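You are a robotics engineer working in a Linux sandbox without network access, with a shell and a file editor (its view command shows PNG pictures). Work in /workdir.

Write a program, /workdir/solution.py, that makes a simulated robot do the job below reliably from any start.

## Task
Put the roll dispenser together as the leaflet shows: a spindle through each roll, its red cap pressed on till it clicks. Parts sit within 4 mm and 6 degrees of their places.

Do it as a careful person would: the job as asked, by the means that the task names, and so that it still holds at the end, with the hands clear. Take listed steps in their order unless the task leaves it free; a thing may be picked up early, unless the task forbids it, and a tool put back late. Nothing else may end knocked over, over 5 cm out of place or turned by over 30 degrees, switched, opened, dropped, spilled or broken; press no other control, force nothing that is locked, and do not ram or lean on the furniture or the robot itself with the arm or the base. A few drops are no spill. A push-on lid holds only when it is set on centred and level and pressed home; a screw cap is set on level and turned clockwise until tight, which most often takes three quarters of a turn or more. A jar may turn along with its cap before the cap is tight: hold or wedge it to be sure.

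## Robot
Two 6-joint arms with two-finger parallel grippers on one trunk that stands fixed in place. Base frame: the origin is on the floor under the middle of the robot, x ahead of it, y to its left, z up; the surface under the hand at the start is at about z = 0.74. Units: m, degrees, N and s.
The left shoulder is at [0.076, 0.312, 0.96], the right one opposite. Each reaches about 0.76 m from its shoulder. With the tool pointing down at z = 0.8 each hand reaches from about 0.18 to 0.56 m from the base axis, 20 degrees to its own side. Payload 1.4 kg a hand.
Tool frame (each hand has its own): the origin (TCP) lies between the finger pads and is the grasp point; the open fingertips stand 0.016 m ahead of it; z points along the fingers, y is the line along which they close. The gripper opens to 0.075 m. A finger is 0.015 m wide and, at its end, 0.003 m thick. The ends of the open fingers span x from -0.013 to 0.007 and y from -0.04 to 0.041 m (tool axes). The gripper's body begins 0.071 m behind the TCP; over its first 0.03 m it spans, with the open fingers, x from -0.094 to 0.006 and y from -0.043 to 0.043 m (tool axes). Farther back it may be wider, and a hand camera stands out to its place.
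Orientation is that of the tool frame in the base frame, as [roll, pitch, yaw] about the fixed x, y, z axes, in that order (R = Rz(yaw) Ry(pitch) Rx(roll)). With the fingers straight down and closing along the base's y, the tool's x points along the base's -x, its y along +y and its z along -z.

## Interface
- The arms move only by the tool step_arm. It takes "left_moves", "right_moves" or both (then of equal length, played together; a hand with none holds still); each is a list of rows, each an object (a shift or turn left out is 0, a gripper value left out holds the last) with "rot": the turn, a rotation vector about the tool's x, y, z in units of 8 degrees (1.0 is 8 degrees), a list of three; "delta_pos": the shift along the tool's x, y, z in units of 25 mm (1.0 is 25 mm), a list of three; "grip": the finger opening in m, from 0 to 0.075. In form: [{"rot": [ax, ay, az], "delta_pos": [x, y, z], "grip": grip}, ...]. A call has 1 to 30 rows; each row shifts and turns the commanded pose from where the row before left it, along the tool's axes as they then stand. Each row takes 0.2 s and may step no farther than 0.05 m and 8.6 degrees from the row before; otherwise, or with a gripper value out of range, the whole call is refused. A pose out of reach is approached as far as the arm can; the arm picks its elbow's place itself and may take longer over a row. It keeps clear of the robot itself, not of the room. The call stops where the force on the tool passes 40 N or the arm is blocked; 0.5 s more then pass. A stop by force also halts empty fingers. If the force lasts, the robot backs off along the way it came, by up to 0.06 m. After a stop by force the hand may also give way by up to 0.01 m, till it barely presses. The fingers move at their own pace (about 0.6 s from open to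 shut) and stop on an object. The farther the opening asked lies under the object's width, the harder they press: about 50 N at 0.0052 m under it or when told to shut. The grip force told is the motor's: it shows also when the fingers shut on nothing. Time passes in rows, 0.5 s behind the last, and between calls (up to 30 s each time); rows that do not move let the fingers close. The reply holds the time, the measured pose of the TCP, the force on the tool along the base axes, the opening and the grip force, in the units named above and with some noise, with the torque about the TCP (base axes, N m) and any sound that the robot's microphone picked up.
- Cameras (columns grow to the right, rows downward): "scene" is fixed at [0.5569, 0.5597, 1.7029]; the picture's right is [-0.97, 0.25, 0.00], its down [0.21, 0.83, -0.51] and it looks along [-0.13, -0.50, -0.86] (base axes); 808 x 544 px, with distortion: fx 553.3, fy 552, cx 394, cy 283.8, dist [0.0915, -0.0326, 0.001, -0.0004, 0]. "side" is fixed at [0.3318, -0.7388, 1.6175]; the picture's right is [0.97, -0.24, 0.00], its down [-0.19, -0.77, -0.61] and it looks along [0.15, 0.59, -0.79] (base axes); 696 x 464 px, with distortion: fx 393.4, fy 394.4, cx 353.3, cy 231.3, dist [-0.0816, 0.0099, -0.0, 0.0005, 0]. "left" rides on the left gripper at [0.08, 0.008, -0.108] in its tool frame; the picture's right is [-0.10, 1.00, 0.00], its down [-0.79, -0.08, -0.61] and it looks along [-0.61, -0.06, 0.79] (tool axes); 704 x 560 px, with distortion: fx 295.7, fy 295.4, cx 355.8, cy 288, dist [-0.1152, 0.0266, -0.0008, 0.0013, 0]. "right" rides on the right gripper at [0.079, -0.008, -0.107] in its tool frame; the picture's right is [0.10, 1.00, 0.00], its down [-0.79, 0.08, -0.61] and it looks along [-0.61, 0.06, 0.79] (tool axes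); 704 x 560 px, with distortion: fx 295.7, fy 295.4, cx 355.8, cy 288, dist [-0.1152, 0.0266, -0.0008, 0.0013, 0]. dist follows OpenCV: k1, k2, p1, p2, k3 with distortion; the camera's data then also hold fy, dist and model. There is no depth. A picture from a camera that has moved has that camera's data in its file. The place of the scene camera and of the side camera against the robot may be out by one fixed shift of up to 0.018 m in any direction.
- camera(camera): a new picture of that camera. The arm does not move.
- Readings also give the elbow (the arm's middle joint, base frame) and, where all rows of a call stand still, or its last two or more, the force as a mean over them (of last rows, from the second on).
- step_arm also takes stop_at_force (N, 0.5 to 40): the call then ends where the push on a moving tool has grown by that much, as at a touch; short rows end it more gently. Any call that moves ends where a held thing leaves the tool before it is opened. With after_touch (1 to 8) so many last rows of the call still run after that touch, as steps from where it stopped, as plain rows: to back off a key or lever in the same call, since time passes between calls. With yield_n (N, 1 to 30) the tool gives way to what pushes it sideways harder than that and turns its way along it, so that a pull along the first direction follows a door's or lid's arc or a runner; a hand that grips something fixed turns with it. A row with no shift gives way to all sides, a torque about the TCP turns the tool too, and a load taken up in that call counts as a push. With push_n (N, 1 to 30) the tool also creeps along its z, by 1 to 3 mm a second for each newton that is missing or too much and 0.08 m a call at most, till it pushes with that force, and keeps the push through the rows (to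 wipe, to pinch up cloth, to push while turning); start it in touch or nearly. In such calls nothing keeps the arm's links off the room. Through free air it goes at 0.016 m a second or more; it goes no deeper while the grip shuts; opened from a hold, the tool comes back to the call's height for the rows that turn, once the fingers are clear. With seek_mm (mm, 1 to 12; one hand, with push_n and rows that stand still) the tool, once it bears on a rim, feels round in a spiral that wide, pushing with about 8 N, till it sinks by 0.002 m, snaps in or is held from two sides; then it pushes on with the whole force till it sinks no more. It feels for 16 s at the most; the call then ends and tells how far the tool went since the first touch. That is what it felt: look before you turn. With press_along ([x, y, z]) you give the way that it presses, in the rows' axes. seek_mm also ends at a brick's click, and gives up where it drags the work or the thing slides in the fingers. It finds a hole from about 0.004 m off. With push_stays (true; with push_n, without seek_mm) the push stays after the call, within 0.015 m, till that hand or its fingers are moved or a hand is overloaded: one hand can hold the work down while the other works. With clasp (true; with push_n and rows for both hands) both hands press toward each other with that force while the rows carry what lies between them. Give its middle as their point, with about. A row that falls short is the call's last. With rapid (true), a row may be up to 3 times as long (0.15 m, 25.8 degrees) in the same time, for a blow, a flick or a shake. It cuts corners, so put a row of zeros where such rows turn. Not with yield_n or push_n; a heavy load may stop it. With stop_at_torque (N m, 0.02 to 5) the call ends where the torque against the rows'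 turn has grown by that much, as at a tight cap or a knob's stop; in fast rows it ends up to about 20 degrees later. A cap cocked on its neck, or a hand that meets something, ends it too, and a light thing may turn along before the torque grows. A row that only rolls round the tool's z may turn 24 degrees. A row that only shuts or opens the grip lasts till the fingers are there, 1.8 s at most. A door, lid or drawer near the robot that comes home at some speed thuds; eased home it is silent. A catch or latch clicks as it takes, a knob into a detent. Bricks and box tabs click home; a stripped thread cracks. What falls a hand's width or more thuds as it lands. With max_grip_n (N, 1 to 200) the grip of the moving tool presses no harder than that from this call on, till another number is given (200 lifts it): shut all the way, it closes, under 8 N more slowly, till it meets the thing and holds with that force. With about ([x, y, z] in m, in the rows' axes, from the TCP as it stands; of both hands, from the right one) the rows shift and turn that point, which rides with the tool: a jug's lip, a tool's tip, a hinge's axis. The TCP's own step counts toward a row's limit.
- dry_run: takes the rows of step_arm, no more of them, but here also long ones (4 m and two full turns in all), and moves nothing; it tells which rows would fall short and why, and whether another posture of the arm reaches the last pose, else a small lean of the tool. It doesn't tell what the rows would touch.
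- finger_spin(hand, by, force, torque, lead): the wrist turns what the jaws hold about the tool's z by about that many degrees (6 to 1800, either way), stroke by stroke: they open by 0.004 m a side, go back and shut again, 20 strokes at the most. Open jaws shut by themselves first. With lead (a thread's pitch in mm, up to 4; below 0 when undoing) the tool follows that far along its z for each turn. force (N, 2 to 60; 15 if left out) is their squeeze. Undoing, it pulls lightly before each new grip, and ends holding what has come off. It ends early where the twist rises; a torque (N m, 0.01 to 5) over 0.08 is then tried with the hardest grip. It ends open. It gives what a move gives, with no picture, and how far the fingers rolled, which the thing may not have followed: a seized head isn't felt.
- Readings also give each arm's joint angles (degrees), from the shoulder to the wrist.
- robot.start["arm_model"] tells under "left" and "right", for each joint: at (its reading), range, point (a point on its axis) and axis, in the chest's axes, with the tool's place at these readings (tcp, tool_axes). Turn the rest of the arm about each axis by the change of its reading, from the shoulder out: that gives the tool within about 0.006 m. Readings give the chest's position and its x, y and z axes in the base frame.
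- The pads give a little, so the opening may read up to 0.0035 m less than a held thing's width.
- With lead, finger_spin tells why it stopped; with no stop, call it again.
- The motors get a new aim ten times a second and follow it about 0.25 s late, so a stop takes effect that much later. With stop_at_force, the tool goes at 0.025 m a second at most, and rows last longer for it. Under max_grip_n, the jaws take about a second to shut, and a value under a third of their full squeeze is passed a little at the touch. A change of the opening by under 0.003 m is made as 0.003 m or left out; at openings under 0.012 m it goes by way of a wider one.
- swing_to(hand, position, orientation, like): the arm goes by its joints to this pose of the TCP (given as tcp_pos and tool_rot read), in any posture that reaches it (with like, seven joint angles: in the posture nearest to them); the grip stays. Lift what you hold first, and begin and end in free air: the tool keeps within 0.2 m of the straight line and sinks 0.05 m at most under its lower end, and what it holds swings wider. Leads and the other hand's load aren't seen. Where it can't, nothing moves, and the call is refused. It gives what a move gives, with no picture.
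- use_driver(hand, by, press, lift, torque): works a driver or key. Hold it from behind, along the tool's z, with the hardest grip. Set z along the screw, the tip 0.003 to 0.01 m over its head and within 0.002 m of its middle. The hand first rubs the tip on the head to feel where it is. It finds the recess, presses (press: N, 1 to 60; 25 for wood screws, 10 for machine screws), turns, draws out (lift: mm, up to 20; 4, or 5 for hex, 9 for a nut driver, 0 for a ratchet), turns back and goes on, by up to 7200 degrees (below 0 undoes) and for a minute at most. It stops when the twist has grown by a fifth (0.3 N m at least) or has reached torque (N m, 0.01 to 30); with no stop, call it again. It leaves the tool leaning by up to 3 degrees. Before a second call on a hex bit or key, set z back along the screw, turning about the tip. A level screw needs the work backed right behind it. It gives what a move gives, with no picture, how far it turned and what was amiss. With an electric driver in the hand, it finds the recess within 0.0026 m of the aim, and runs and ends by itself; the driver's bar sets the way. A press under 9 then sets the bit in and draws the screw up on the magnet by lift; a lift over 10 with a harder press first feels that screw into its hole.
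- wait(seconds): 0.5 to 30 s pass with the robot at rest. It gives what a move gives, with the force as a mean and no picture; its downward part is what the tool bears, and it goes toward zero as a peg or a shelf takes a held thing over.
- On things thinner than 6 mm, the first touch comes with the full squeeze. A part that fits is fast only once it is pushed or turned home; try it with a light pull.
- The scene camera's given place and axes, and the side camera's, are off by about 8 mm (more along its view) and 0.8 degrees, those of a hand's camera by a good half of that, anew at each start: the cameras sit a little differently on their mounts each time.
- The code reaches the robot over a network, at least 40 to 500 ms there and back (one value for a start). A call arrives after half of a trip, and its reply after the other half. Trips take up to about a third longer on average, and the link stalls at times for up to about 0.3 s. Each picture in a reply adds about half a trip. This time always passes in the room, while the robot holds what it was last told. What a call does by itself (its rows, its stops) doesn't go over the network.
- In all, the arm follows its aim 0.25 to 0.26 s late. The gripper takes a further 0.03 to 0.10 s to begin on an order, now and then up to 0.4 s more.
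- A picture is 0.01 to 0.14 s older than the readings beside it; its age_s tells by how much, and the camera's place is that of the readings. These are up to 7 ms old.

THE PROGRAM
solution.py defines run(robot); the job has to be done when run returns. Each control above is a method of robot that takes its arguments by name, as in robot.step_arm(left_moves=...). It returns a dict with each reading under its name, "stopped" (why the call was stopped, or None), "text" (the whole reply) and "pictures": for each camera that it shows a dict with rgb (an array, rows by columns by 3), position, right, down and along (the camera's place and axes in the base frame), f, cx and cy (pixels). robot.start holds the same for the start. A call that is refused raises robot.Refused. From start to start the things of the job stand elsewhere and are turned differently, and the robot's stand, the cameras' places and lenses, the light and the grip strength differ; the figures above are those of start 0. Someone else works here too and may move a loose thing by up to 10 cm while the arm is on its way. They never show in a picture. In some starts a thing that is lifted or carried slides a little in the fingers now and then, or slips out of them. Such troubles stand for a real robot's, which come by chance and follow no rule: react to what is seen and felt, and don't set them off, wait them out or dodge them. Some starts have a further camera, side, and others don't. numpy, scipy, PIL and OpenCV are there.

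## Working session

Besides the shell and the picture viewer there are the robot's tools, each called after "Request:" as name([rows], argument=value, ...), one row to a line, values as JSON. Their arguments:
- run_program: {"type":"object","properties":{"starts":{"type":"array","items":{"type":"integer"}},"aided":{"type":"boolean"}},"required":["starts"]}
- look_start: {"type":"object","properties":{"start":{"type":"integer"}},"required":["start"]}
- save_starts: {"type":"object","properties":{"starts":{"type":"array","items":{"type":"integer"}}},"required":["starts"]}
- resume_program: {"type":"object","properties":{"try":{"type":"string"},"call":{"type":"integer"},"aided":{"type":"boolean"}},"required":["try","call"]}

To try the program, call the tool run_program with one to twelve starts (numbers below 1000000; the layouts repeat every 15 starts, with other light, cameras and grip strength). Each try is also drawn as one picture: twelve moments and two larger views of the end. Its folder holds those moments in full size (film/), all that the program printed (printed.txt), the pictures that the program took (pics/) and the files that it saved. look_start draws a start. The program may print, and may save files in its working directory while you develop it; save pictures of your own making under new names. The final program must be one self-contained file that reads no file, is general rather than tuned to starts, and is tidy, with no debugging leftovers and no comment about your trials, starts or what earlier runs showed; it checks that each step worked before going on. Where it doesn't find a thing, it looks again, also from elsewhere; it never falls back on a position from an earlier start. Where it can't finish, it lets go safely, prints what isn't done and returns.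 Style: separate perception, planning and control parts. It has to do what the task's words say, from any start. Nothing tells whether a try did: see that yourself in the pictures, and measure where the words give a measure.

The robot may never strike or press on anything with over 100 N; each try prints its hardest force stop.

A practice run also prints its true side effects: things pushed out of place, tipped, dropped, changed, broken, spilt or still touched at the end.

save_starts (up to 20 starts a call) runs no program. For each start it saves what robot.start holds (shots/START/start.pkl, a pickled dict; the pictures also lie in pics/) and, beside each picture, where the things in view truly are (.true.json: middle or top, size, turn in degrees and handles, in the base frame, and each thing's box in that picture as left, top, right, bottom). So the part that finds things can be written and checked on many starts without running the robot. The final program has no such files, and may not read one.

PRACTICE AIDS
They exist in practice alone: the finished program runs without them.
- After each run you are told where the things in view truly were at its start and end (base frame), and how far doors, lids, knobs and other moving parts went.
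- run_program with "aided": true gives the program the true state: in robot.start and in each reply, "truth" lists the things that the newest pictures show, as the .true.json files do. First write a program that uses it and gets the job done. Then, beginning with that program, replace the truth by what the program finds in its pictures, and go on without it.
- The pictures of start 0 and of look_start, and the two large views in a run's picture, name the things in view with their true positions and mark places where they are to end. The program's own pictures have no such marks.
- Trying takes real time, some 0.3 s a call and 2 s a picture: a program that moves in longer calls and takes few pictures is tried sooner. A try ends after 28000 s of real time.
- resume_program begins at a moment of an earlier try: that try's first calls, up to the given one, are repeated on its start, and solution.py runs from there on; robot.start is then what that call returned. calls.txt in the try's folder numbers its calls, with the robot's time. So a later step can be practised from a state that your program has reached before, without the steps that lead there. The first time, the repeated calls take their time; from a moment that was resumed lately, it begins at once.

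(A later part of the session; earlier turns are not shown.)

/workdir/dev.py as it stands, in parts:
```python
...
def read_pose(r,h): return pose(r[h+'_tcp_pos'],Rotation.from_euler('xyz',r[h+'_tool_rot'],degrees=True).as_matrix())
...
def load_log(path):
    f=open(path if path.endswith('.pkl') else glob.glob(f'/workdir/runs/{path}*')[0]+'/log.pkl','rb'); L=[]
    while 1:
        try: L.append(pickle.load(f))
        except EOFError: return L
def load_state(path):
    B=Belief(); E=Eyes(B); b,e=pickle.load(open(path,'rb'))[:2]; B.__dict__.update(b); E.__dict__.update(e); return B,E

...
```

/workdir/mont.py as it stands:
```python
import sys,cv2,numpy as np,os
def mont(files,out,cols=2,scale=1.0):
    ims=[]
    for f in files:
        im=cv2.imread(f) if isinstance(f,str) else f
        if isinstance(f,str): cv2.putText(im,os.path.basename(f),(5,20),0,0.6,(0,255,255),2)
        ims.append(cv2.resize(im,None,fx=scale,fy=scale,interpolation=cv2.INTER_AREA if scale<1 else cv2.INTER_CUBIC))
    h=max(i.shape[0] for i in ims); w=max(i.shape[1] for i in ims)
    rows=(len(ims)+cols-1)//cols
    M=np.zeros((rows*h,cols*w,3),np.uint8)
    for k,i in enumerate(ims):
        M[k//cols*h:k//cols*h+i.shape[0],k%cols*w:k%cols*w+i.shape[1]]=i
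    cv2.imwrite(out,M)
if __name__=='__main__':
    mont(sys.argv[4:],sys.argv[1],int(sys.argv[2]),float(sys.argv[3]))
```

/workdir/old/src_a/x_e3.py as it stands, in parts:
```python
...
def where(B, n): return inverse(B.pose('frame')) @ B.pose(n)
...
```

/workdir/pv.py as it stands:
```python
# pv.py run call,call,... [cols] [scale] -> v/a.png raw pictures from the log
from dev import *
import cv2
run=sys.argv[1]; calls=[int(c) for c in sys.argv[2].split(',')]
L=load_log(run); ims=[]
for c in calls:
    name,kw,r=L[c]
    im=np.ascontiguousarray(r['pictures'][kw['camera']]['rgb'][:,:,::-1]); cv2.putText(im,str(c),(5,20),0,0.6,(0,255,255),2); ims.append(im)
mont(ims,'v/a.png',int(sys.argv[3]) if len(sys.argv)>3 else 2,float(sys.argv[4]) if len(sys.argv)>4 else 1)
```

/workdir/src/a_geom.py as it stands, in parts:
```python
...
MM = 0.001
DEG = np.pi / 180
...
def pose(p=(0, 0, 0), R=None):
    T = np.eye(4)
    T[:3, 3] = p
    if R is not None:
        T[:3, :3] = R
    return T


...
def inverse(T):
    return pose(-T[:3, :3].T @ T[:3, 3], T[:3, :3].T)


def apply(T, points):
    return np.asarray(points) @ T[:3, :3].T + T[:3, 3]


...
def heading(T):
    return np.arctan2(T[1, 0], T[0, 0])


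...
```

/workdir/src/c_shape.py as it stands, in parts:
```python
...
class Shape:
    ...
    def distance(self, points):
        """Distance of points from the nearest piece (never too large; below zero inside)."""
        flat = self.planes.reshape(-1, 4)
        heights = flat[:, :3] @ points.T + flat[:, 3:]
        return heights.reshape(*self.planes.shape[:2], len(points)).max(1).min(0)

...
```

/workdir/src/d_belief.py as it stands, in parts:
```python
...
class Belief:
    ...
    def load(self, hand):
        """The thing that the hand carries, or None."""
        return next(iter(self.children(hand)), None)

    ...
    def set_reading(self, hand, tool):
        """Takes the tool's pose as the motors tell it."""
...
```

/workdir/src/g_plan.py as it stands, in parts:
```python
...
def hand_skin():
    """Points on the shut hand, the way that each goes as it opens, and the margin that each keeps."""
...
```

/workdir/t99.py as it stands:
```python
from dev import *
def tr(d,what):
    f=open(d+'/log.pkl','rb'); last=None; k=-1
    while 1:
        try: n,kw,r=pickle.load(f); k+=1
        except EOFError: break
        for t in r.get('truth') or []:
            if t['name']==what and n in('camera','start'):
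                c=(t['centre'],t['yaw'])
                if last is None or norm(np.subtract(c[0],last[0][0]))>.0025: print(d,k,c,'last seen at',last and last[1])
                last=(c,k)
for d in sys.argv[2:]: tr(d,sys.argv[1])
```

```bash
cd /workdir && grep -n "" runs/039_start175/trace.txt | sed -n 150,270p | cut -c1-220; python3 pv.py 039_start175 159,164,181,218 2 0.9
```

```text
150:  144 t231 leave>let_go>grip R n1 at[312 208 780] F[0 0 1] w41.8 lead[ 0  0  1 -1  0  0] push0   
151:  145 t232 let_go>back_off>line R n5 at[315 174 834] F[ 2  3 -1] w41.8 lead[ 0 -1  1  0  1  0] push0   
152:146 RETAKE right 0.6s
153:148 LOOK right by confirm 1.6s frame:2,-1,0/0 green:3,-1,0/1 white:3,-1,0/0 brown:3,-2,0/0 s1:3,-3,1/1 s2:5,-2,0/0 c1:1,1,0/-178 c3:0,0,0/0
154:==== fit_spindle() after call 148 t236
155:  149 t240 approach>go>travel R n10 at[ 352 -181  817] F[2 0 0] w44.7 lead[0 0 0 0 1 0] push0   
156:150 LOOK right by confirm 0.4s frame:3,-2,0/0 rest:5,-3,0/0 bar:7,-1,-1/0 s2:5,-2,0/0 s3:6,-2,0/0 c1:1,1,0/-178
157:  151 t242 close_in>descend>line R n3 at[ 355 -158  790] F[0 0 1] w44.7 lead[ 0  0  0 -1  0  0] push0   
158:  152 t243 close_in>descend>line R n3 at[ 360 -139  765] F[-2 -1  1] w44.7 lead[ 0  0  0 -1  0  0] push0   
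159:  153 t245 take>close_in>grip R n1 at[ 361 -139  765] F[ 0 -1  1] w26.7 lead[0 0 0 0 0 0] push0   
160:  154 t246 fetch>lift>line R n5 at[ 361 -140  822] F[ 1  0 -1] w26.7 lead[0 0 0 0 0 0] push0   
161:  155 t248 watch_tip>go>travel L n5 at[419 380 919] F[-2 -1  0] w75.0 lead[ 0  1 -1  1  0  0] push0   
162:  156 t249 line_up>go>travel R n3 at[374 -50 818] F[-3 -2  0] w26.5 lead[0 0 0 0 1 0] push0 on frame [126.8  17.7  80.4] [370.7  16.8  74.2]  
163:157 LOOK left by line_up 0.9s frame:3,-2,0/0 rest:5,-3,0/0 green:3,-2,0/1 white:3,-2,0/0 brown:3,-3,0/0 bar:7,-2,-1/0 s2:6,-2,0/-17 s3:6,-2,0/0
164:  158 t251 go>settle>line R n1 at[372 -50 814] F[0 0 0] w26.5 lead[ 0  0  0 -1  1  0] push0 on frame [124.5  14.6  76. ] [368.5  14.9  71.7]  
165:159 LOOK left by line_up 0.7s frame:3,-2,0/0 rest:5,-3,0/0 green:3,-2,0/1 white:3,-2,0/0 brown:3,-3,0/0 bar:7,-2,-1/0 s2:6,-3,0/21 s3:6,-2,0/0
166:  160 t252 settle_load>settle>line R n1 at[372 -51 814] F[ 0  0 -1] w26.5 lead[ 0  0  0 -1  1  0] push0 on frame [126.5  13.9  76.6] [370.4  15.   70.6]  
167:  161 t253 settle_load>settle>line R n1 at[374 -49 816] F[ 0  0 -1] w26.5 lead[ 0  0  0 -1  1  0] push0 on frame [124.5  16.8  79.5] [368.4  17.3  72.7]  
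168:  162 t256 watch_tip>go>travel L n7 at[380 322 969] F[2 1 1] w75.0 lead[0 0 0 1 0 0] push0   
169:  163 t256 go>settle>line R n1 at[373 -48 817] F[1 0 0] w26.5 lead[ 0  0  0 -1  1  0] push0 on frame [124.   16.3  80.1] [367.9  16.3  73. ]  
170:164 LOOK left by line_up 0.8s frame:2,-1,0/0 rest:5,-3,0/0 green:3,-2,0/1 white:2,-2,0/0 brown:3,-3,0/1 bar:7,-2,-1/0 s1:3,-2,0/1 s2:5,-2,1/27 s3:5,-2,0/0 c1:1,2,0/-178
171:  165 t258 settle_load>settle>line R n1 at[372 -49 817] F[ 3  1 -2] w26.5 lead[ 0  0  0 -1  1  0] push0 on frame [124.6  16.3  81. ] [368.5  15.8  73.4]  
172:  166 t259 settle_load>settle>line R n1 at[372 -50 816] F[-1  0 -1] w26.5 lead[0 0 0 0 1 0] push0 on frame [124.6  15.1  79.9] [368.5  15.4  72.9]  
173:  167 t260 enter>slide>line R n4 at[371 -50 781] F[-1 -1  0] w26.5 lead[ 0  0  0 -1  0  0] push0 on frame [124.8  13.6  44.5] [368.7  14.4  38.3]  
174:  168 t261 settle_load>settle>line R n1 at[374 -50 781] F[-1  0  0] w26.5 lead[ 0  0  0 -1  1  0] push0 on frame [125.5  17.5  43.9] [369.4  17.   37.4]  
175:  169 t262 settle_load>settle>line R n1 at[373 -50 780] F[-2  0  0] w26.5 lead[0 0 0 0 1 0] push0 on frame [124.8  16.3  43.7] [368.7  16.   37.1]  
176:  170 t264 enter>slide>line R n4 at[371 -32 780] F[-3 -1  0] w26.5 lead[0 0 0 0 0 0] push0 on frame [107.3  14.5  44.7] [351.2  14.3  37.3]  
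177:  171 t265 enter>slide>line R n3 at[374 -28 783] F[-1 -1  0] w26.5 lead[0 0 0 0 0 0] push0 on frame [102.8  15.9  37.5] [346.8  17.3  39.2]  
178:  172 t266 enter>slide>line R n2 at[373 -18 783] F[0 0 1] w26.5 lead[ 0  0  0  0 -1  0] push0 on frame [93.6 15.5 36.9] [337.6  16.7  39.5]  
179:  173 t267 enter>slide>line R n3 at[373  -4 782] F[-2 -2  1] w26.5 lead[ 0  0  0  0 -1  0] push0 on frame [79.6 15.3 34.6] [323.6  16.2  37.5]  
180:  174 t268 <genexpr>>slide>line R n4 at[372  38 781] F[-2 -1  1] w26.5 lead[ 0  0  1  0 -1 -1] push0 on frame [37.1 15.8 34.5] [281.1  16.2  36.6]  
181:  175 t270 <genexpr>>slide>line R n5 at[371  96 780] F[-2 -4  1] w26.5 lead[0 0 0 0 0 0] push0 on frame [-20.5  16.1  35.8] [223.5  15.   36. ]  
182:  176 t272 <genexpr>>slide>line R n6 at[371 166 780] F[-3 -4  2] w26.5 lead[ 0  0  1 -1  0  0] push0 on frame [-91.1  17.5  36.6] [152.9  15.8  36. ]  
183:  177 t272 settle_load>settle>line R n1 at[371 167 781] F[2 1 1] w26.5 lead[ 0  0  1 -1  0  0] push0 on frame [-92.3  17.4  40.9] [151.7  16.3  37. ]  
184:  178 t274 push_home>slide>line R n5 at[370 183 781] F[-2 -5  2] w26.5 lead[ 0  0  0 -2  0  0] push0 on frame [-108.    15.1   38.2] [136.   15.2  36.7]  
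185:  179 t275 push_home>slide>line R n3 at[369 187 780] F[ -4 -15  11] w26.7 lead[ 1  0  1 -5  0 -1] push0 on frame [-111.4   12.9   31.2] [132.6  13.6  35.6]  
186:  180 t277 thread>push_home>line R n5 at[373 168 780] F[ 2  3 -1] w26.5 lead[ 0 -1  1 -1  0  0] push0 on frame [-93.1  19.5  39.1] [150.9  18.5  36.5]  
187:181 LOOK left by push_home 1.6s frame:2,-1,0/0 green:3,-2,0/1 white:3,-2,-1/0 brown:3,-2,0/1 s1:3,-3,0/1 s2:3,0,0/21 c1:1,2,0/-179 ['LOST', 'bar']
188:  182 t280 settle_load>settle>line R n1 at[371 164 779] F[3 4 0] w26.5 lead[0 0 0 0 0 0] push0 on frame [-89.5  17.1  42.6] [154.4  15.8  36.1]  
189:  183 t280 settle_load>settle>line R n1 at[370 164 780] F[-3 -4 -1] w26.5 lead[ 0  0  0 -1  1  0] push0 on frame [-89.7  15.5  41.6] [154.3  15.   36.8]  
190:  184 t281 settle_load>settle>line R n1 at[372 165 780] F[-3 -3  0] w26.5 lead[ 0  0  1 -2  1  0] push0 on frame [-90.7  16.7  42.3] [153.3  16.4  37.1]  
191:  185 t283 push_home>slide>line R n5 at[370 185 780] F[-3 -4  0] w26.5 lead[ 0  0  1 -2  1  0] push0 on frame [-110.9   13.2   45.5] [133.   14.7  37.1]  
192:  186 t284 push_home>slide>line R n3 at[369 187 780] F[ -6 -12   7] w26.5 lead[ 1  0  0 -4  0  0] push0 on frame [-112.2   12.8   39.5] [131.8  13.7  36.5]  
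193:  187 t286 thread>push_home>line R n5 at[373 168 781] F[2 4 0] w26.5 lead[0 0 1 0 0 0] push0 on frame [-93.5  18.3  42.1] [150.5  17.4  37.5]  
194:188 LOOK left by push_home 0.9s frame:2,-1,0/0 green:3,-1,0/1 white:3,-2,-1/0 brown:3,-2,0/1 s1:3,-3,0/1 s2:3,0,4/3 c1:1,2,0/-179
195:  189 t287 settle_load>settle>line R n1 at[371 165 781] F[2 3 0] w26.5 lead[ 0  0  1  0 -1  0] push0 on frame [-91.1  17.5  42.4] [152.8  15.7  37.2]  
196:  190 t288 settle_load>settle>line R n1 at[370 165 781] F[ 1  3 -1] w26.5 lead[ 0  0  1 -1  0  0] push0 on frame [-90.9  17.7  41.3] [153.   14.5  37.5]  
197:  191 t289 settle_load>settle>line R n1 at[370 165 780] F[0 1 0] w26.5 lead[ 0  0  0 -1  0  0] push0 on frame [-91.1  19.3  42.1] [152.8  15.3  37. ]  
198:  192 t291 push_home>slide>line R n5 at[369 183 780] F[-4 -7  3] w26.5 lead[ 0  0  0 -2  0  0] push0 on frame [-108.3   17.8   39.4] [135.6  14.3  36.4]  
199:  193 t292 push_home>slide>line R n3 at[368 184 779] F[ -4 -15  10] w26.7 lead[ 1  0  1 -5 -1 -1] push0 on frame [-109.7   15.7   31.9] [134.3  12.9  35.3]  
200:  194 t294 thread>push_home>line R n4 at[373 168 780] F[3 3 0] w26.5 lead[ 0 -1  1  0  0  1] push0 on frame [-93.4  18.4  41.4] [150.5  17.2  36.8]  
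201:195 LOOK left by push_home 1.0s frame:2,-2,0/0 green:3,-1,0/1 white:3,-2,-1/0 brown:3,-2,0/1 s1:2,-3,0/1 s2:3,0,2/14 c1:1,2,0/-179
202:  196 t295 settle_load>settle>line R n1 at[373 165 780] F[ 2  3 -2] w26.7 lead[ 0 -1  1  0  0  0] push0 on frame [-91.1  13.9  40.7] [152.8  16.8  36.8]  
203:  197 t296 settle_load>settle>line R n1 at[372 165 780] F[ 3  3 -3] w26.7 lead[0 0 0 0 0 0] push0 on frame [-90.6  13.1  41.9] [153.3  16.3  37. ]  
204:  198 t298 push_home>slide>line R n5 at[370 183 781] F[-2 -2 -2] w26.7 lead[ 0  0  0 -1  0  0] push0 on frame [-108.5   10.3   41.5] [135.4  14.4  37.5]  
205:  199 t299 push_home>slide>line R n3 at[369 187 780] F[ -4 -13   8] w26.7 lead[ 1  0  0 -4  0  0] push0 on frame [-112.5    9.3   34.9] [131.5  13.3  35.8]  
206:  200 t300 thread>push_home>line R n4 at[373 166 780] F[ 3  4 -2] w26.7 lead[0 0 0 0 0 0] push0 on frame [-91.7  17.   41.4] [152.2  17.1  37. ]  
207:201 LOOK left by push_home 1.3s frame:2,-2,1/0 green:3,-1,-1/1 white:3,-3,-1/0 brown:3,-2,0/1 s1:2,-3,0/1 s2:2,0,3/14 c1:1,2,0/-179
208:  202 t303 settle_load>settle>line R n1 at[372 165 779] F[ 2  4 -1] w26.7 lead[ 0  0  1 -1  0  0] push0 on frame [-90.9  17.3  44.8] [152.9  16.3  36.4]  
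209:  203 t304 settle_load>settle>line R n1 at[372 165 779] F[3 3 0] w26.7 lead[ 0  0  1 -1  0  0] push0 on frame [-90.9  17.2  46.6] [152.9  16.4  36.4]  
210:  204 t304 settle_load>settle>line R n1 at[372 165 779] F[-1  0 -2] w26.7 lead[ 0  0  1 -1  0  0] push0 on frame [-90.7  17.1  47.7] [153.   16.4  36.7]  
211:  205 t306 push_home>slide>line R n4 at[370 183 780] F[-2 -3  0] w26.7 lead[ 0  0  0 -1  0  0] push0 on frame [-109.2   12.6   48.9] [134.6  13.9  37.2]  
212:  206 t307 push_home>slide>line R n3 at[368 187 780] F[ -5 -15   7] w26.7 lead[ 1  0  0 -4 -1  0] push0 on frame [-112.9   11.7   41.7] [131.   12.6  36.6]  
213:  207 t309 thread>push_home>line R n5 at[372 168 781] F[2 4 0] w26.7 lead[ 0  0  1  0 -1  0] push0 on frame [-93.6  16.4  43. ] [150.3  16.6  38. ]  
214:208 LOOK left by push_home 1.3s frame:2,-2,1/0 green:3,-1,-1/1 white:3,-2,-1/0 brown:3,-2,-1/1 s1:2,-3,1/1 s2:2,1,5/-1 c1:1,2,0/-179
215:  209 t311 settle_load>settle>line R n1 at[372 166 782] F[3 4 0] w26.7 lead[ 0  0  0  0 -1  0] push0 on frame [-92.4  15.4  40.2] [151.6  15.8  38.7]  
216:  210 t312 settle_load>settle>line R n1 at[371 167 782] F[-1  0  0] w26.7 lead[ 0  0  1  0 -1  0] push0 on frame [-92.5  14.5  38.1] [151.5  15.3  38.7]  
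217:  211 t313 push_home>slide>line R n4 at[370 182 781] F[-4 -6  4] w26.7 lead[ 0  0  1 -1 -1  0] push0 on frame [-108.3   12.3   34.2] [135.7  14.1  36.8]  
218:  212 t314 push_home>slide>line R n3 at[369 184 780] F[ -4 -14  12] w26.7 lead[ 1  0  1 -5 -2 -1] push0 on frame [-109.5   11.5   25.1] [134.3  13.   35.2]  
219:  213 t316 thread>push_home>line R n5 at[372 167 780] F[2 4 0] w26.7 lead[ 0 -1  1 -1  0  0] push0 on frame [-92.6  17.8  38.9] [151.4  16.5  36.2]  
220:214 LOOK left by push_home 1.2s frame:3,-2,1/0 green:3,-1,-1/1 white:3,-2,-2/0 brown:3,-2,-1/1 s1:2,-3,1/1 s2:3,0,1/24 c1:1,2,0/-179
221:  215 t322 thread>draw_out>line R n22 at[373 -53 813] F[ 0  0 -2] w26.7 lead[0 0 0 0 1 0] push0 on frame [127.3  18.8  73.6] [371.3  16.2  69.6]  
222:  216 t323 watch_tip>go>travel L n3 at[370 394 906] F[0 1 2] w75.0 lead[ 0  0  0  0  0 -1] push0   
223:  217 t324 go>settle>line R n1 at[374 -51 815] F[ 0  1 -2] w26.7 lead[0 0 0 0 1 1] push0 on frame [125.   18.3  77.3] [369.   16.5  72.1]  
224:218 RETAKE left 0.6s
225:220 LOOK left by line_up 1.7s frame:3,-2,1/0 green:3,-1,-1/1 white:3,-2,-1/0 brown:3,-3,-1/1 s1:2,-3,1/1 s2:4,0,0/38 c1:1,1,0/-179 ['LOST', 'spindle 3']
226:  221 t330 settle_load>settle>line R n1 at[374 -50 816] F[ 0 -1 -2] w26.7 lead[0 0 0 0 1 1] push0 on frame [125.3  16.1  79.7] [369.2  15.8  72.5]  
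227:  222 t333 watch_tip>go>travel L n9 at[312 315 979] F[0 1 0] w75.0 lead[0 0 0 1 0 0] push0   
228:223 LOOK left by line_up 1.1s frame:2,-2,1/0 green:3,-1,-1/1 white:3,-2,-1/0 brown:3,-2,-1/1 s1:1,-3,1/1 s2:3,-1,1/36
229:  224 t335 settle_load>settle>line R n1 at[372 -49 816] F[ 1  0 -1] w26.7 lead[0 0 0 0 1 1] push0 on frame [125.4  14.1  80.3] [369.2  14.9  72.7]  
230:  225 t336 settle_load>settle>line R n1 at[374 -48 818] F[-2 -2  0] w26.7 lead[0 0 0 0 0 0] push0 on frame [123.9  14.3  81. ] [367.8  16.   74. ]  
231:  226 t337 settle_load>settle>line R n1 at[373 -49 817] F[ 0 -1 -1] w26.7 lead[0 0 0 0 0 0] push0 on frame [124.8  14.9  79.4] [368.7  15.8  72.8]  
232:  227 t338 enter>slide>line R n4 at[374 -50 782] F[0 0 1] w26.7 lead[ 0  0  0 -1  0  0] push0 on frame [126.5  16.1  44.1] [370.4  16.2  37.8]  
233:  228 t339 settle_load>settle>line R n1 at[373 -49 781] F[ 0 -1  1] w26.7 lead[ 0  0  0 -1  0  0] push0 on frame [125.   15.2  43.4] [368.9  15.7  37.1]  
234:  229 t340 enter>slide>line R n4 at[372 -30 781] F[-1 -1  1] w26.7 lead[0 0 0 0 0 0] push0 on frame [106.3  14.8  44.8] [350.2  14.9  37.3]  
235:  230 t341 enter>slide>line R n3 at[374 -28 783] F[-3 -1  0] w26.7 lead[ 0  0  0 -1  0  0] push0 on frame [104.   14.9  36.1] [348.   16.4  38.9]  
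236:  231 t342 enter>slide>line R n2 at[373 -17 782] F[ 0 -1  0] w26.7 lead[ 0  0  0  0 -1  0] push0 on frame [93.2 15.1 35.6] [337.2  15.9  38. ]  
237:  232 t344 enter>slide>line R n3 at[372  -4 782] F[-2 -1  1] w26.5 lead[ 0  0  0  0 -1  0] push0 on frame [80.7 15.3 35.2] [324.6  15.   37.7]  
238:  233 t345 <genexpr>>slide>line R n4 at[373  39 782] F[-3 -2  0] w26.7 lead[ 0  0  0 -1 -1  0] push0 on frame [37.1 16.7 34.8] [281.1  16.3  37.3]  
239:  234 t347 <genexpr>>slide>line R n5 at[371  99 781] F[-3 -3  0] w26.7 lead[ 0  0  0 -1  0  0] push0 on frame [-22.8  16.4  35.3] [221.2  15.1  36.9]  
240:  235 t348 <genexpr>>slide>line R n6 at[371 167 780] F[-4 -5  1] w26.7 lead[ 0  0  0 -1  0  0] push0 on frame [-90.7  15.9  38.9] [153.3  15.7  35.8]  
241:  236 t349 settle_load>settle>line R n1 at[371 167 781] F[2 0 0] w26.5 lead[ 0  0  1 -2 -1  0] push0 on frame [-91.2  15.5  39.1] [152.8  15.6  36.5]  
242:  237 t350 settle_load>settle>line R n1 at[371 168 780] F[1 0 1] w26.5 lead[ 0  0  1 -2 -1  0] push0 on frame [-92.2  14.3  39.7] [151.8  14.9  36.4]  
243:  238 t351 settle_load>settle>line R n1 at[371 168 781] F[-2 -2  0] w26.5 lead[ 0  0  1 -2 -1  0] push0 on frame [-91.8  15.6  40.4] [152.2  15.5  36.7]  
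244:  239 t352 push_home>slide>line R n5 at[369 178 781] F[ -6 -12   5] w26.7 lead[ 0  0  1 -5 -1  0] push0 on frame [-102.2   13.6   32.7] [141.8  13.3  36.5]  
245:  240 t354 thread>push_home>line R n3 at[372 170 780] F[0 2 0] w26.7 lead[ 0 -1  1  0  0  0] push0 on frame [-93.5  18.   39.9] [150.4  16.8  36.4]  
246:241 LOOK left by push_home 0.7s frame:2,-2,1/0 green:3,-1,0/1 white:3,-2,-1/0 brown:3,-2,-1/1 s1:2,-3,1/1 s2:3,0,1/22
247:  242 t355 settle_load>settle>line R n1 at[372 164 780] F[ 3  3 -2] w26.5 lead[ 0 -1  1 -1  0  0] push0 on frame [-88.8  16.9  40.4] [155.2  16.5  35.9]  
248:  243 t356 settle_load>settle>line R n1 at[370 165 780] F[ 2  2 -1] w26.7 lead[ 0  0  0 -1  0  0] push0 on frame [-89.7  14.3  41.6] [154.2  14.2  35.9]  
249:  244 t357 settle_load>settle>line R n1 at[371 165 781] F[-3 -2 -1] w26.5 lead[ 0  0  0 -2  1  0] push0 on frame [-89.5  15.7  42.7] [154.4  15.3  37.3]  
250:  245 t359 push_home>slide>line R n5 at[368 179 780] F[ -4 -13   6] w26.5 lead[ 0  0  0 -4  0  0] push0 on frame [-103.2   12.6   37.6] [140.8  12.6  35.8]  
251:  246 t360 thread>push_home>line R n4 at[372 168 781] F[ 2  3 -1] w26.5 lead[0 0 0 0 0 0] push0 on frame [-92.6  17.3  40.5] [151.3  16.6  36.8]  
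252:247 LOOK left by push_home 0.9s frame:2,-2,1/0 green:3,-1,0/1 white:4,-1,-1/0 brown:3,-2,-1/1 s1:2,-3,1/1 s2:3,0,3/5
253:  248 t362 settle_load>settle>line R n1 at[372 166 781] F[ 3  4 -1] w26.5 lead[ 0 -1  1 -1  0  0] push0 on frame [-91.   18.2  40.8] [153.   16.1  36.6]  
254:  249 t363 settle_load>settle>line R n1 at[370 166 781] F[ 3  2 -2] w26.5 lead[ 0  0  1 -1  0  0] push0 on frame [-90.6  18.4  42. ] [153.3  15.1  36.9]  
255:  250 t364 push_home>slide>line R n5 at[370 184 782] F[-3 -4  0] w26.5 lead[ 0  0  0 -2 -1  0] push0 on frame [-108.5   17.8   42.7] [135.4  14.9  38. ]  
256:  251 t366 push_home>slide>line R n3 at[370 197 782] F[-3 -2  1] w26.5 lead[ 0  0  0 -1 -1 -1] push0 on frame [-121.4   17.8   43.5] [122.5  15.3  38. ]  
257:  252 t368 push_home>slide>line R n6 at[369 207 782] F[-4 -7  3] w26.7 lead[ 0  0  1 -2 -1  0] push0 on frame [-131.6   14.1   35.9] [112.4  14.1  37.4]  
258:  253 t368 leave>let_go>grip R n1 at[374 211 783] F[1 0 1] w41.8 lead[ 0  0  1 -1  0  0] push0   
259:  254 t370 let_go>back_off>line R n5 at[377 169 831] F[ 4  3 -1] w41.8 lead[ 0 -1  1  0  1  0] push0   
260:255 LOOK right by confirm 0.7s frame:2,-3,1/1 green:4,-1,0/1 brown:3,-2,0/1 s1:3,-3,2/1 s2:2,0,0/-173 c1:0,2,0/-179
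261:==== adjust('white roll', 1) after call 255 t370
262:  256 t375 park>retire>travel R n19 at[ 273 -419  970] F[ 2 -2  1] w41.8 lead[0 0 0 0 0 0] push0   
263:  257 t380 approach>go>travel L n20 at[372 334 850] F[-2  0  0] w53.0 lead[ 0  0  0  1  0 -1] push0   
264:258 LOOK left by confirm 0.9s frame:2,-2,1/0 green:3,-1,0/1 white:3,-2,-1/0 brown:3,-2,0/1 s2:1,-1,0/-172
265:  259 t382 close_in>descend>line L n3 at[372 337 814] F[0 0 1] w53.0 lead[ 0  0  0  0  0 -1] push0   
266:  260 t384 close_in>descend>line L n3 at[372 337 783] F[0 0 1] w53.0 lead[0 0 0 1 0 0] push0   
267:  261 t385 take>close_in>grip L n1 at[371 337 782] F[-2  0  0] w43.7 lead[0 0 0 1 0 0] push0   
268:  262 t386 method>adjust>line L n2 at[371 342 782] F[ 1 -1  0] w43.7 lead[ 0  0  0  1  0 -1] push0 on frame [-89.5  17.2  34.4] [90.5 16.4 34.3]  
269:  263 t387 leave>let_go>grip L n1 at[371 342 783] F[-2 -1  0] w53.7 lead[0 0 0 0 0 0] push0   
270:  264 t388 let_go>back_off>line L n5 at[372 341 846] F[ 1  1 -1] w53.7 lead[0 0 0 1 0 0] push0   
```

View /workdir/v/a.png

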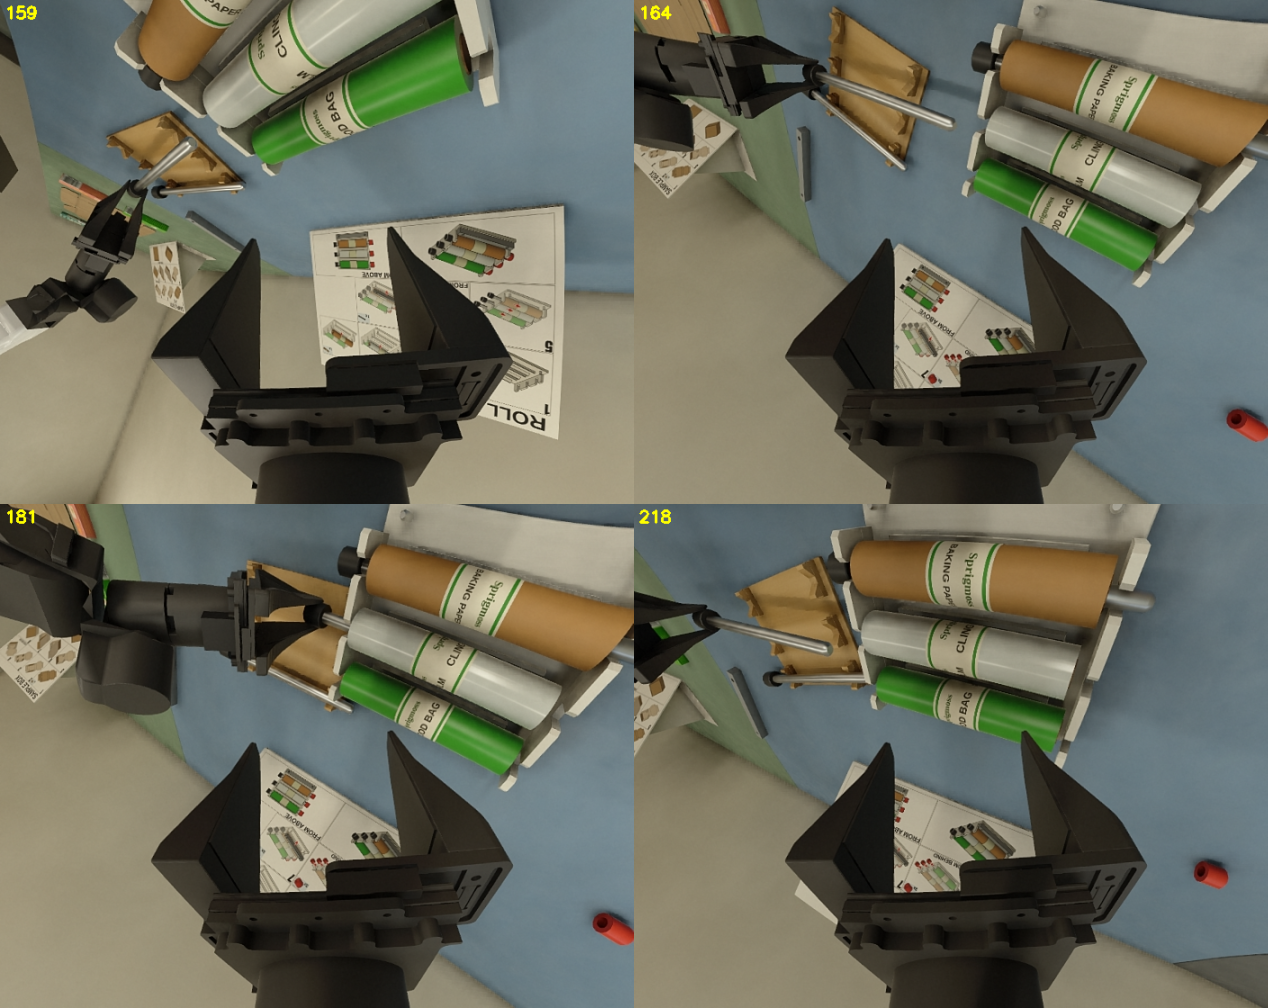

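```bash
cd /workdir && cat dev.py | head -80; cat > t100.py <<'E'
# hand clearance to the rest along logged calls: t100.py run pre a b
from dev import *
d=glob.glob(f'runs/{sys.argv[1]}*')[0]; L=load_log(d+'/log.pkl'); B,E=load_state(f'{d}/pre{sys.argv[2]}.pkl')
pts,way,mar=hand_skin(); np.set_printoptions(precision=1,suppress=True)
R=B.pose('rest'); print('rest',R[:3,3]/MM,heading(R)/DEG, 'grasp',inverse(B.local[B.load('right')])[:3,3]/MM)
for c in range(int(sys.argv[3]),int(sys.argv[4])+1):
    n,kw,r=L[c]
    if n=='camera': continue
    B.set_reading('right',read_pose(r,'right')); T=B.pose('right'); p=pts+0.027*way; w=apply(T,p)
    dist=B.shapes['rest'].distance(apply(inverse(R),w)); k=np.argmin(dist[:-1]); lo=np.argmin(w[:-1,2])
    low_back=np.argmin(np.where(p[:-1,2]<-0.04,w[:-1,2],9))
    print(c,'tcp',T[:3,3]/MM,'z',T[:3,2].round(2),'x',T[:3,0].round(2),'gap %.1f'%(dist[k]/MM),p[k]/MM,'lowest %.1f'%(w[lo,2]/MM),p[lo]/MM,'low back %.1f'%(w[low_back,2]/MM),p[low_back]/MM,'wrist z %.0f'%(w[-1,2]/MM))
E
python3 t100.py 039_start175 164 165 180; python3 t100.py 039_start165 229 230 246
```

```text
import pickle,json,glob,time,sys,os
for f in sorted(glob.glob('/workdir/src/[a-w]_*.py')): exec(compile(open(f).read(),f,'exec'))
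from mont import mont
np.set_printoptions(precision=2,suppress=True,linewidth=190)
def truth(start):
    T={}
    for f in glob.glob(f'/workdir/shots/{start}/pics/*.true.json'):
        for t in json.load(open(f))['things']:
            if 'centre' in t: T[(t['name'],tuple(t['centre']))]=t
    return [T[k] for k in sorted(T)]
def start_of(s): return pickle.load(open(f'/workdir/shots/{s}/start.pkl','rb'))
TW=np.array([MM]*3+[DEG]*3)
KIND={'dispenser frame':['frame'],'spindle rest':['rest'],'food bag refill':['green roll'],'cling film refill':['white roll'],'baking paper refill':['brown roll'],'guide bar':['bar'],'spindle':list(SPINDLES),'end cap':list(CAPS)}
def read_pose(r,h): return pose(r[h+'_tcp_pos'],Rotation.from_euler('xyz',r[h+'_tool_rot'],degrees=True).as_matrix())
def compare(B,TR):
    out=[]
    for n in THINGS:
        if not B.knows(n): out.append(n+':-'); continue
        T=B.pose(n); c=[t for t in TR if n in KIND.get(t['name'],[])]
        if not c: out.append('%s:(%.3f %.3f %.0f)'%(n,T[0,3],T[1,3],heading(T)/DEG)); continue
        t=min(c,key=lambda t:norm(t['centre'][:2]-T[:2,3])); yaw=t['yaw']-(90 if n in SPINDLES+CAPS else 0)
        out.append('%s:%d/%d'%(n.replace('spindle ','s').replace(' roll','').replace('ap ',''),norm(t['centre'][:2]-T[:2,3])/MM,wrap(heading(T)/DEG-yaw,180 if n in ROLLS+('bar','rest') else 360)))
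    return ' '.join(out)
def drawn(B,E,name,p,z=1,things=None,gain=1):
    v=View(p,E.table_tone.get(name)); cam='camera '+name; E.cover_robot(v,cam); im=np.clip(p['rgb'][:,:,::-1]*float(gain),0,255).astype(np.uint8); e=cv2.morphologyEx(v.open,cv2.MORPH_GRADIENT,np.ones((2,2),np.uint8))>0; im[e]=(0,200,200)
    im=cv2.resize(im,None,fx=z,fy=z,interpolation=cv2.INTER_CUBIC)
    for n in things or B.known():
        F=E.fitter(n,v,cam); T=B.relative(n,cam)[0]; ed=F.visible(T); u=v.project(apply(T,ed.point))
        for a,b in zip(u[v.shows(u)],ed.outward.any(1)[v.shows(u)]): cv2.circle(im,tuple(((a+.5)*z*16-8).astype(int).tolist()),10,(255,0,255) if b else (0,0,255),-1,shift=4)
    return im
def fresh(st,verbose=False):
    B=Belief(); E=Eyes(B)
    if verbose: chatty(E,verbose)
    for h in HANDS: B.set_reading(h,read_pose(st,h)); B.opening[h]=st[h+'_width']
    return B,E
def load_log(path):
    f=open(path if path.endswith('.pkl') else glob.glob(f'/workdir/runs/{path}*')[0]+'/log.pkl','rb'); L=[]
    while 1:
        try: L.append(pickle.load(f))
        except EOFError: return L
def load_state(path):
    B=Belief(); E=Eyes(B); b,e=pickle.load(open(path,'rb'))[:2]; B.__dict__.update(b); E.__dict__.update(e); return B,E

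def chatty(E,who=True):
    fitter=E.fitter
    def wrapped(t,view,cam,shape=None):
        F=fitter(t,view,cam,shape); fit=F.fit
        def f(*a):
            s=fit(*a)
            if who is True or t in who: print('   ',t,cam[7:],'sd%.1f'%(np.sqrt(np.trace(a[1][:3,:3]))/MM),None if s is None else '%d m%.2f c%.2f e%.0f sh%.2f'%s[3:8], '' if s is None else 'surp %.1f'%E.belief.surprise(t,cam,s), '' if s is None else (E.belief.pose(cam)@s.pose)[:3,3]/MM, '' if s is None else round(heading(E.belief.pose(cam)@s.pose)/DEG))
            return s
        F.fit=f; return F
    E.fitter=wrapped
rest [396.4  -1.7 740.4] -104.71486913925857 grasp [131.8  -0.4   4.1]
165 tcp [371.9 -49.5 816.4] z [-0.   0.7 -0.7] x [-0.  -0.7 -0.7] gap 33.6 [  6.  -16.2  16. ] lowest 800.7 [  6.  -16.2  16. ] low back 810.4 [104. -24. -94.] wrist z 966
166 tcp [371.6 -49.6 815.9] z [-0.   0.7 -0.7] x [ 0.  -0.7 -0.7] gap 33.5 [  6.  -16.2  16. ] lowest 800.3 [  6.  -16.2  16. ] low back 810.3 [104. -24. -94.] wrist z 966
167 tcp [370.9 -49.8 781.4] z [-0.   0.7 -0.7] x [ 0.  -0.7 -0.7] gap 16.5 [  6.  -21.1  -9. ] lowest 765.7 [  6.  -16.2  16. ] low back 776.1 [104. -24. -94.] wrist z 931
168 tcp [373.4 -50.5 780.5] z [-0.   0.7 -0.7] x [ 0.  -0.7 -0.7] gap 15.4 [ 6.  13.5 -0.7] lowest 764.8 [ 6.  16.2 16. ] low back 775.1 [104.  24. -94.] wrist z 930
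169 tcp [372.3 -49.8 780.3] z [-0.   0.7 -0.7] x [ 0.  -0.7 -0.7] gap 15.7 [ 6.  13.5 -0.7] lowest 764.6 [ 6.  16.2 16. ] low back 774.9 [104.  24. -94.] wrist z 930
170 tcp [370.6 -32.3 780.4] z [-0.   0.7 -0.7] x [-0.  -0.7 -0.7] gap 19.3 [  6.  -16.2  16. ] lowest 764.7 [  6.  -16.2  16. ] low back 774.4 [104. -24. -94.] wrist z 930
171 tcp [373.8 -27.7 783.1] z [-0.   0.7 -0.7] x [ 0.  -0.7 -0.7] gap 21.7 [ 6.  16.2 16. ] lowest 767.2 [ 6.  16.2 16. ] low back 782.4 [104.  24. -94.] wrist z 936
172 tcp [373.1 -18.5 783.5] z [-0.   0.7 -0.7] x [ 0.  -0.7 -0.7] gap 22.1 [ 6.  16.2 16. ] lowest 767.6 [ 6.  16.2 16. ] low back 783.3 [104.  24. -94.] wrist z 936
173 tcp [372.5  -4.5 781.5] z [-0.   0.7 -0.7] x [ 0.  -0.7 -0.7] gap 20.1 [ 6.  16.2 16. ] lowest 765.6 [ 6.  16.2 16. ] low back 781.5 [104.  24. -94.] wrist z 934
174 tcp [372.3  38.  780.6] z [-0.   0.7 -0.7] x [ 0.  -0.7 -0.7] gap 16.2 [104.   -3.4 -94. ] lowest 764.6 [  6.  -16.2  16. ] low back 780.0 [104. -24. -94.] wrist z 933
175 tcp [370.6  95.5 779.9] z [-0.   0.7 -0.7] x [-0.  -0.7 -0.7] gap 3.5 [ 6.  16.2 16. ] lowest 764.0 [  6.  -16.2  16. ] low back 778.4 [104. -24. -94.] wrist z 932
176 tcp [370.9 166.1 779.9] z [-0.   0.7 -0.7] x [-0.  -0.7 -0.7] gap 32.4 [104. -24. -94.] lowest 763.9 [  6.  -16.2  16. ] low back 777.7 [104. -24. -94.] wrist z 932
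177 tcp [371.3 167.3 780.6] z [-0.   0.7 -0.7] x [-0.  -0.7 -0.7] gap 31.3 [104. -24. -94.] lowest 764.8 [  6.  -16.2  16. ] low back 776.6 [104. -24. -94.] wrist z 931
178 tcp [370.3 183.  780.5] z [-0.   0.7 -0.7] x [ 0.  -0.7 -0.7] gap 25.9 [ 85. -24. -94.] lowest 764.7 [  6.  -16.2  16. ] low back 778.1 [104. -24. -94.] wrist z 932
179 tcp [368.8 186.5 780. ] z [-0.   0.7 -0.8] x [-0.  -0.8 -0.7] gap 28.0 [104. -24. -94.] lowest 763.6 [  6.  -16.2  16. ] low back 780.4 [104. -24. -94.] wrist z 933
180 tcp [373.5 168.1 780.2] z [-0.   0.7 -0.7] x [-0.  -0.7 -0.7] gap 31.6 [ 85. -24. -94.] lowest 764.3 [  6.  -16.2  16. ] low back 777.0 [104. -24. -94.] wrist z 931
rest [ 469.9 -294.6  740.5] -86.86560257176633 grasp [127.8  -0.3   2.6]
230 tcp [ 512.8 -338.9  815.9] z [-0.   0.2 -1. ] x [-0.1  1.   0.2] gap 29.5 [-6.  13.5 16. ] lowest 798.9 [ -6.  -16.2  16. ] low back 838.4 [-74.4 -29.3 -42. ] wrist z 966
231 tcp [ 511.7 -336.8  815.1] z [-0.   0.3 -1. ] x [-0.1  1.   0.3] gap 28.5 [-6.  13.5 16. ] lowest 798.0 [-6.  16.2 16. ] low back 836.1 [-74.4  29.3 -42. ] wrist z 964
232 tcp [ 512.  -336.2  780.4] z [-0.   0.3 -1. ] x [-0.1  1.   0.3] gap 12.6 [-17.8 -18.8   2.5] lowest 763.4 [-6.  16.2 16. ] low back 801.4 [-74.4  29.3 -42. ] wrist z 929
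233 tcp [ 511.  -336.1  778.3] z [-0.   0.2 -1. ] x [-0.1  1.   0.3] gap 12.1 [-18.9  13.5  -2.2] lowest 761.2 [-6.  16.2 16. ] low back 799.7 [-74.4  29.3 -42. ] wrist z 928
234 tcp [ 512.5 -336.6  779.4] z [-0.   0.3 -1. ] x [-0.1  1.   0.3] gap 12.1 [-17.8 -18.8   2.5] lowest 762.4 [-6.  16.2 16. ] low back 800.9 [-74.4  29.3 -42. ] wrist z 929
235 tcp [ 509.  -318.6  778.1] z [-0.   0.2 -1. ] x [-0.1  1.   0.2] gap 15.5 [-6.  16.2 16. ] lowest 761.0 [-6.  16.2 16. ] low back 799.6 [-74.4  29.3 -42. ] wrist z 928
236 tcp [ 510.3 -315.3  781.3] z [-0.   0.2 -1. ] x [-0.1  1.   0.2] gap 18.8 [ -6.  -16.2  16. ] lowest 764.4 [ -6.  -16.2  16. ] low back 805.2 [-74.4 -29.3 -42. ] wrist z 933
237 tcp [ 509.7 -305.9  782.4] z [-0.   0.2 -1. ] x [-0.1  1.   0.2] gap 19.9 [ -6.  -16.2  16. ] lowest 765.4 [ -6.  -16.2  16. ] low back 807.0 [-74.4 -29.3 -42. ] wrist z 935
238 tcp [ 507.4 -291.6  779.6] z [-0.   0.2 -1. ] x [-0.1  1.   0.2] gap 17.1 [-6.  16.2 16. ] lowest 762.6 [-6.  16.2 16. ] low back 804.2 [-74.4  29.3 -42. ] wrist z 932
239 tcp [ 503.1 -250.3  779.4] z [-0.   0.2 -1. ] x [-0.1  1.   0.2] gap 17.0 [-6.  16.2 16. ] lowest 762.4 [-6.  16.2 16. ] low back 804.0 [-74.4  29.3 -42. ] wrist z 932
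240 tcp [ 497.7 -193.3  780.1] z [-0.   0.2 -1. ] x [-0.1  1.   0.2] gap 5.5 [-10.  -16.4  11.5] lowest 763.1 [ -6.  -16.2  16. ] low back 804.3 [-74.4 -29.3 -42. ] wrist z 932
241 tcp [ 489.6 -122.4  781.3] z [-0.   0.2 -1. ] x [-0.1  1.   0.2] gap 32.0 [-48. -29. -30.] lowest 764.3 [ -6.  -16.2  16. ] low back 804.4 [-74.4 -29.3 -42. ] wrist z 932
242 tcp [ 487.7 -102.4  779.4] z [-0.   0.2 -1. ] x [-0.1  1.   0.2] gap 33.4 [-74.4 -29.3 -42. ] lowest 762.4 [-6.  16.2 16. ] low back 801.4 [-74.4  29.3 -42. ] wrist z 929
243 tcp [486.  -91.2 780.2] z [-0.   0.2 -1. ] x [-0.1  1.   0.2] gap 34.9 [-74.4 -29.3 -42. ] lowest 763.2 [ -6.  -16.2  16. ] low back 802.3 [-74.4 -29.3 -42. ] wrist z 930
244 tcp [484.9 -81.9 779.2] z [-0.   0.2 -1. ] x [-0.1  1.   0.2] gap 36.1 [-92.  -37.5 -50. ] lowest 762.1 [-6.  16.2 16. ] low back 802.5 [-74.4  29.3 -42. ] wrist z 931
245 tcp [483.5 -80.1 778.8] z [-0.   0.2 -1. ] x [-0.1  1.   0.2] gap 35.4 [-92.  -37.5 -50. ] lowest 761.7 [-6.  16.2 16. ] low back 802.2 [-74.4  29.3 -42. ] wrist z 930
246 tcp [487.3 -95.1 840.7] z [-0.   0.2 -1. ] x [-0.1  1.   0.2] gap 74.3 [-34.  -21.9 -15.3] lowest 823.6 [-6.  16.2 16. ] low back 864.2 [-74.4  29.3 -42. ] wrist z 992
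```

```bash
cd /workdir && cat src/a_geom.py | sed -n 20,135p; time python3 t99.py "spindle rest" $(ls -d runs/0[2-3]*_start* | while read d; do [ -f $d/log.pkl ] && echo $d; done) 2>&1 | grep -v "at None"; grep -h "enter>slide" runs/03[3-9]*/trace.txt | python3 -c "
import sys,re,collections
c=collections.Counter()
for l in sys.stdin:
    m=re.findall(r'\[([^\]]*)\]',l)
    if len(m)>=5:
        k=[float(x) for x in m[-1].split()]
        if k[0]>360: c[round((k[2]-37.5)/7)]+=1
print(c)"
```

```text
EX, EY, EZ = np.eye(3)
TABLE = 0.74
norm = np.linalg.norm


def unit(v):
    v = np.asarray(v, float)
    return v / np.maximum(norm(v, axis=-1, keepdims=True), 1e-12)


def turn(vector):
    """Rotation matrix of a rotation vector."""
    return cv2.Rodrigues(np.asarray(vector, float))[0]


def turn_vector(R):
    return Rotation.from_matrix(R).as_rotvec()


def pose(p=(0, 0, 0), R=None):
    T = np.eye(4)
    T[:3, 3] = p
    if R is not None:
        T[:3, :3] = R
    return T


def spun(vector):
    return pose(R=turn(vector))


HALF_TURN = spun(EZ * np.pi)
BOTH_WAYS = (np.eye(4), HALF_TURN)


def flat_pose(x, y, z, yaw):
    """One pose, or a stack of poses, turned about z alone."""
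    x, y, z, yaw = np.broadcast_arrays(x, y, z, yaw)
    T = np.tile(np.eye(4), (*x.shape, 1, 1))
    T[..., :3, 3] = np.stack([x, y, z], -1)
    T[..., 0, :2], T[..., 1, :2] = np.stack([np.cos(yaw), -np.sin(yaw)], -1), np.stack([np.sin(yaw), np.cos(yaw)], -1)
    return T


def inverse(T):
    return pose(-T[:3, :3].T @ T[:3, 3], T[:3, :3].T)


def apply(T, points):
    return np.asarray(points) @ T[:3, :3].T + T[:3, 3]


def shifted(T, shift):
    T = np.array(T)
    T[..., :3, 3] += shift
    return T


def nudged(T, twist):
    """T shifted by twist[:3] and turned about its own origin by twist[3:] (outer axes)."""
    return pose(T[:3, 3] + twist[:3], turn(twist[3:]) @ T[:3, :3])


def twist_between(A, B):
    """The twist with nudged(A, twist) == B."""
    return np.r_[B[:3, 3] - A[:3, 3], turn_vector(B[:3, :3] @ A[:3, :3].T)]


def twist_turn(R):
    """The matrix that turns both halves of a twist."""
    return np.kron(np.eye(2), R)


def twist_carry(lever):
    """The matrix that gives a rigid body's twist at a point that lies by the lever from its origin."""
    M = np.eye(6)
    M[:3, 3:] = np.cross(np.eye(3), lever).T
    return M


def spread(shift, angle):
    """Covariance of a twist from standard deviations in mm and degrees (one or three of each)."""
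    return np.diag(np.r_[np.ones(3) * shift * MM, np.ones(3) * angle * DEG] ** 2)


def heading(T):
    return np.arctan2(T[1, 0], T[0, 0])


def levelled(T):
    """A round thing's pose, rolled about its x axis till its y axis is level."""
    across = np.cross(EZ, T[:3, 0])
    if norm(across) < 0.05:
        return T
    return pose(T[:3, 3], np.c_[T[:3, 0], unit(across), np.cross(T[:3, 0], unit(across))])


def wrap(angle, period=2 * np.pi):
    return (angle + period / 2) % period - period / 2


def ramp(value, low, high):
    return np.clip((value - low) / (high - low), 0, 1)


def lattice(*axes):
    return np.array(list(itertools.product(*axes)), float)


def line_of_poses(A, B, step, angle_step=6 * DEG):
    """Evenly spaced poses from A (left out) to B."""
    twist = twist_between(A, B)
    count = max(1, int(np.ceil(max(norm(twist[:3]) / step, norm(twist[3:]) / angle_step))))
    return [nudged(A, twist * k / count) for k in range(1, count + 1)]


runs/036_start152 205 ([0.476, -0.224, 0.752], -107.0) last seen at 186
runs/039_start165 247 ([0.472, -0.253, 0.752], -85.0) last seen at 229
runs/039_start175 181 ([0.417, 0.129, 0.752], -90.0) last seen at 164
runs/039_start175 218 ([0.404, 0.068, 0.752], -77.0) last seen at 214
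runs/039_start175 241 ([0.397, 0.123, 0.752], -84.0) last seen at 223
Counter({0: 64, 1: 39, 2: 7, 3: 1})
real	0m3.493s
user	0m1.427s
sys	0m1.590s
```

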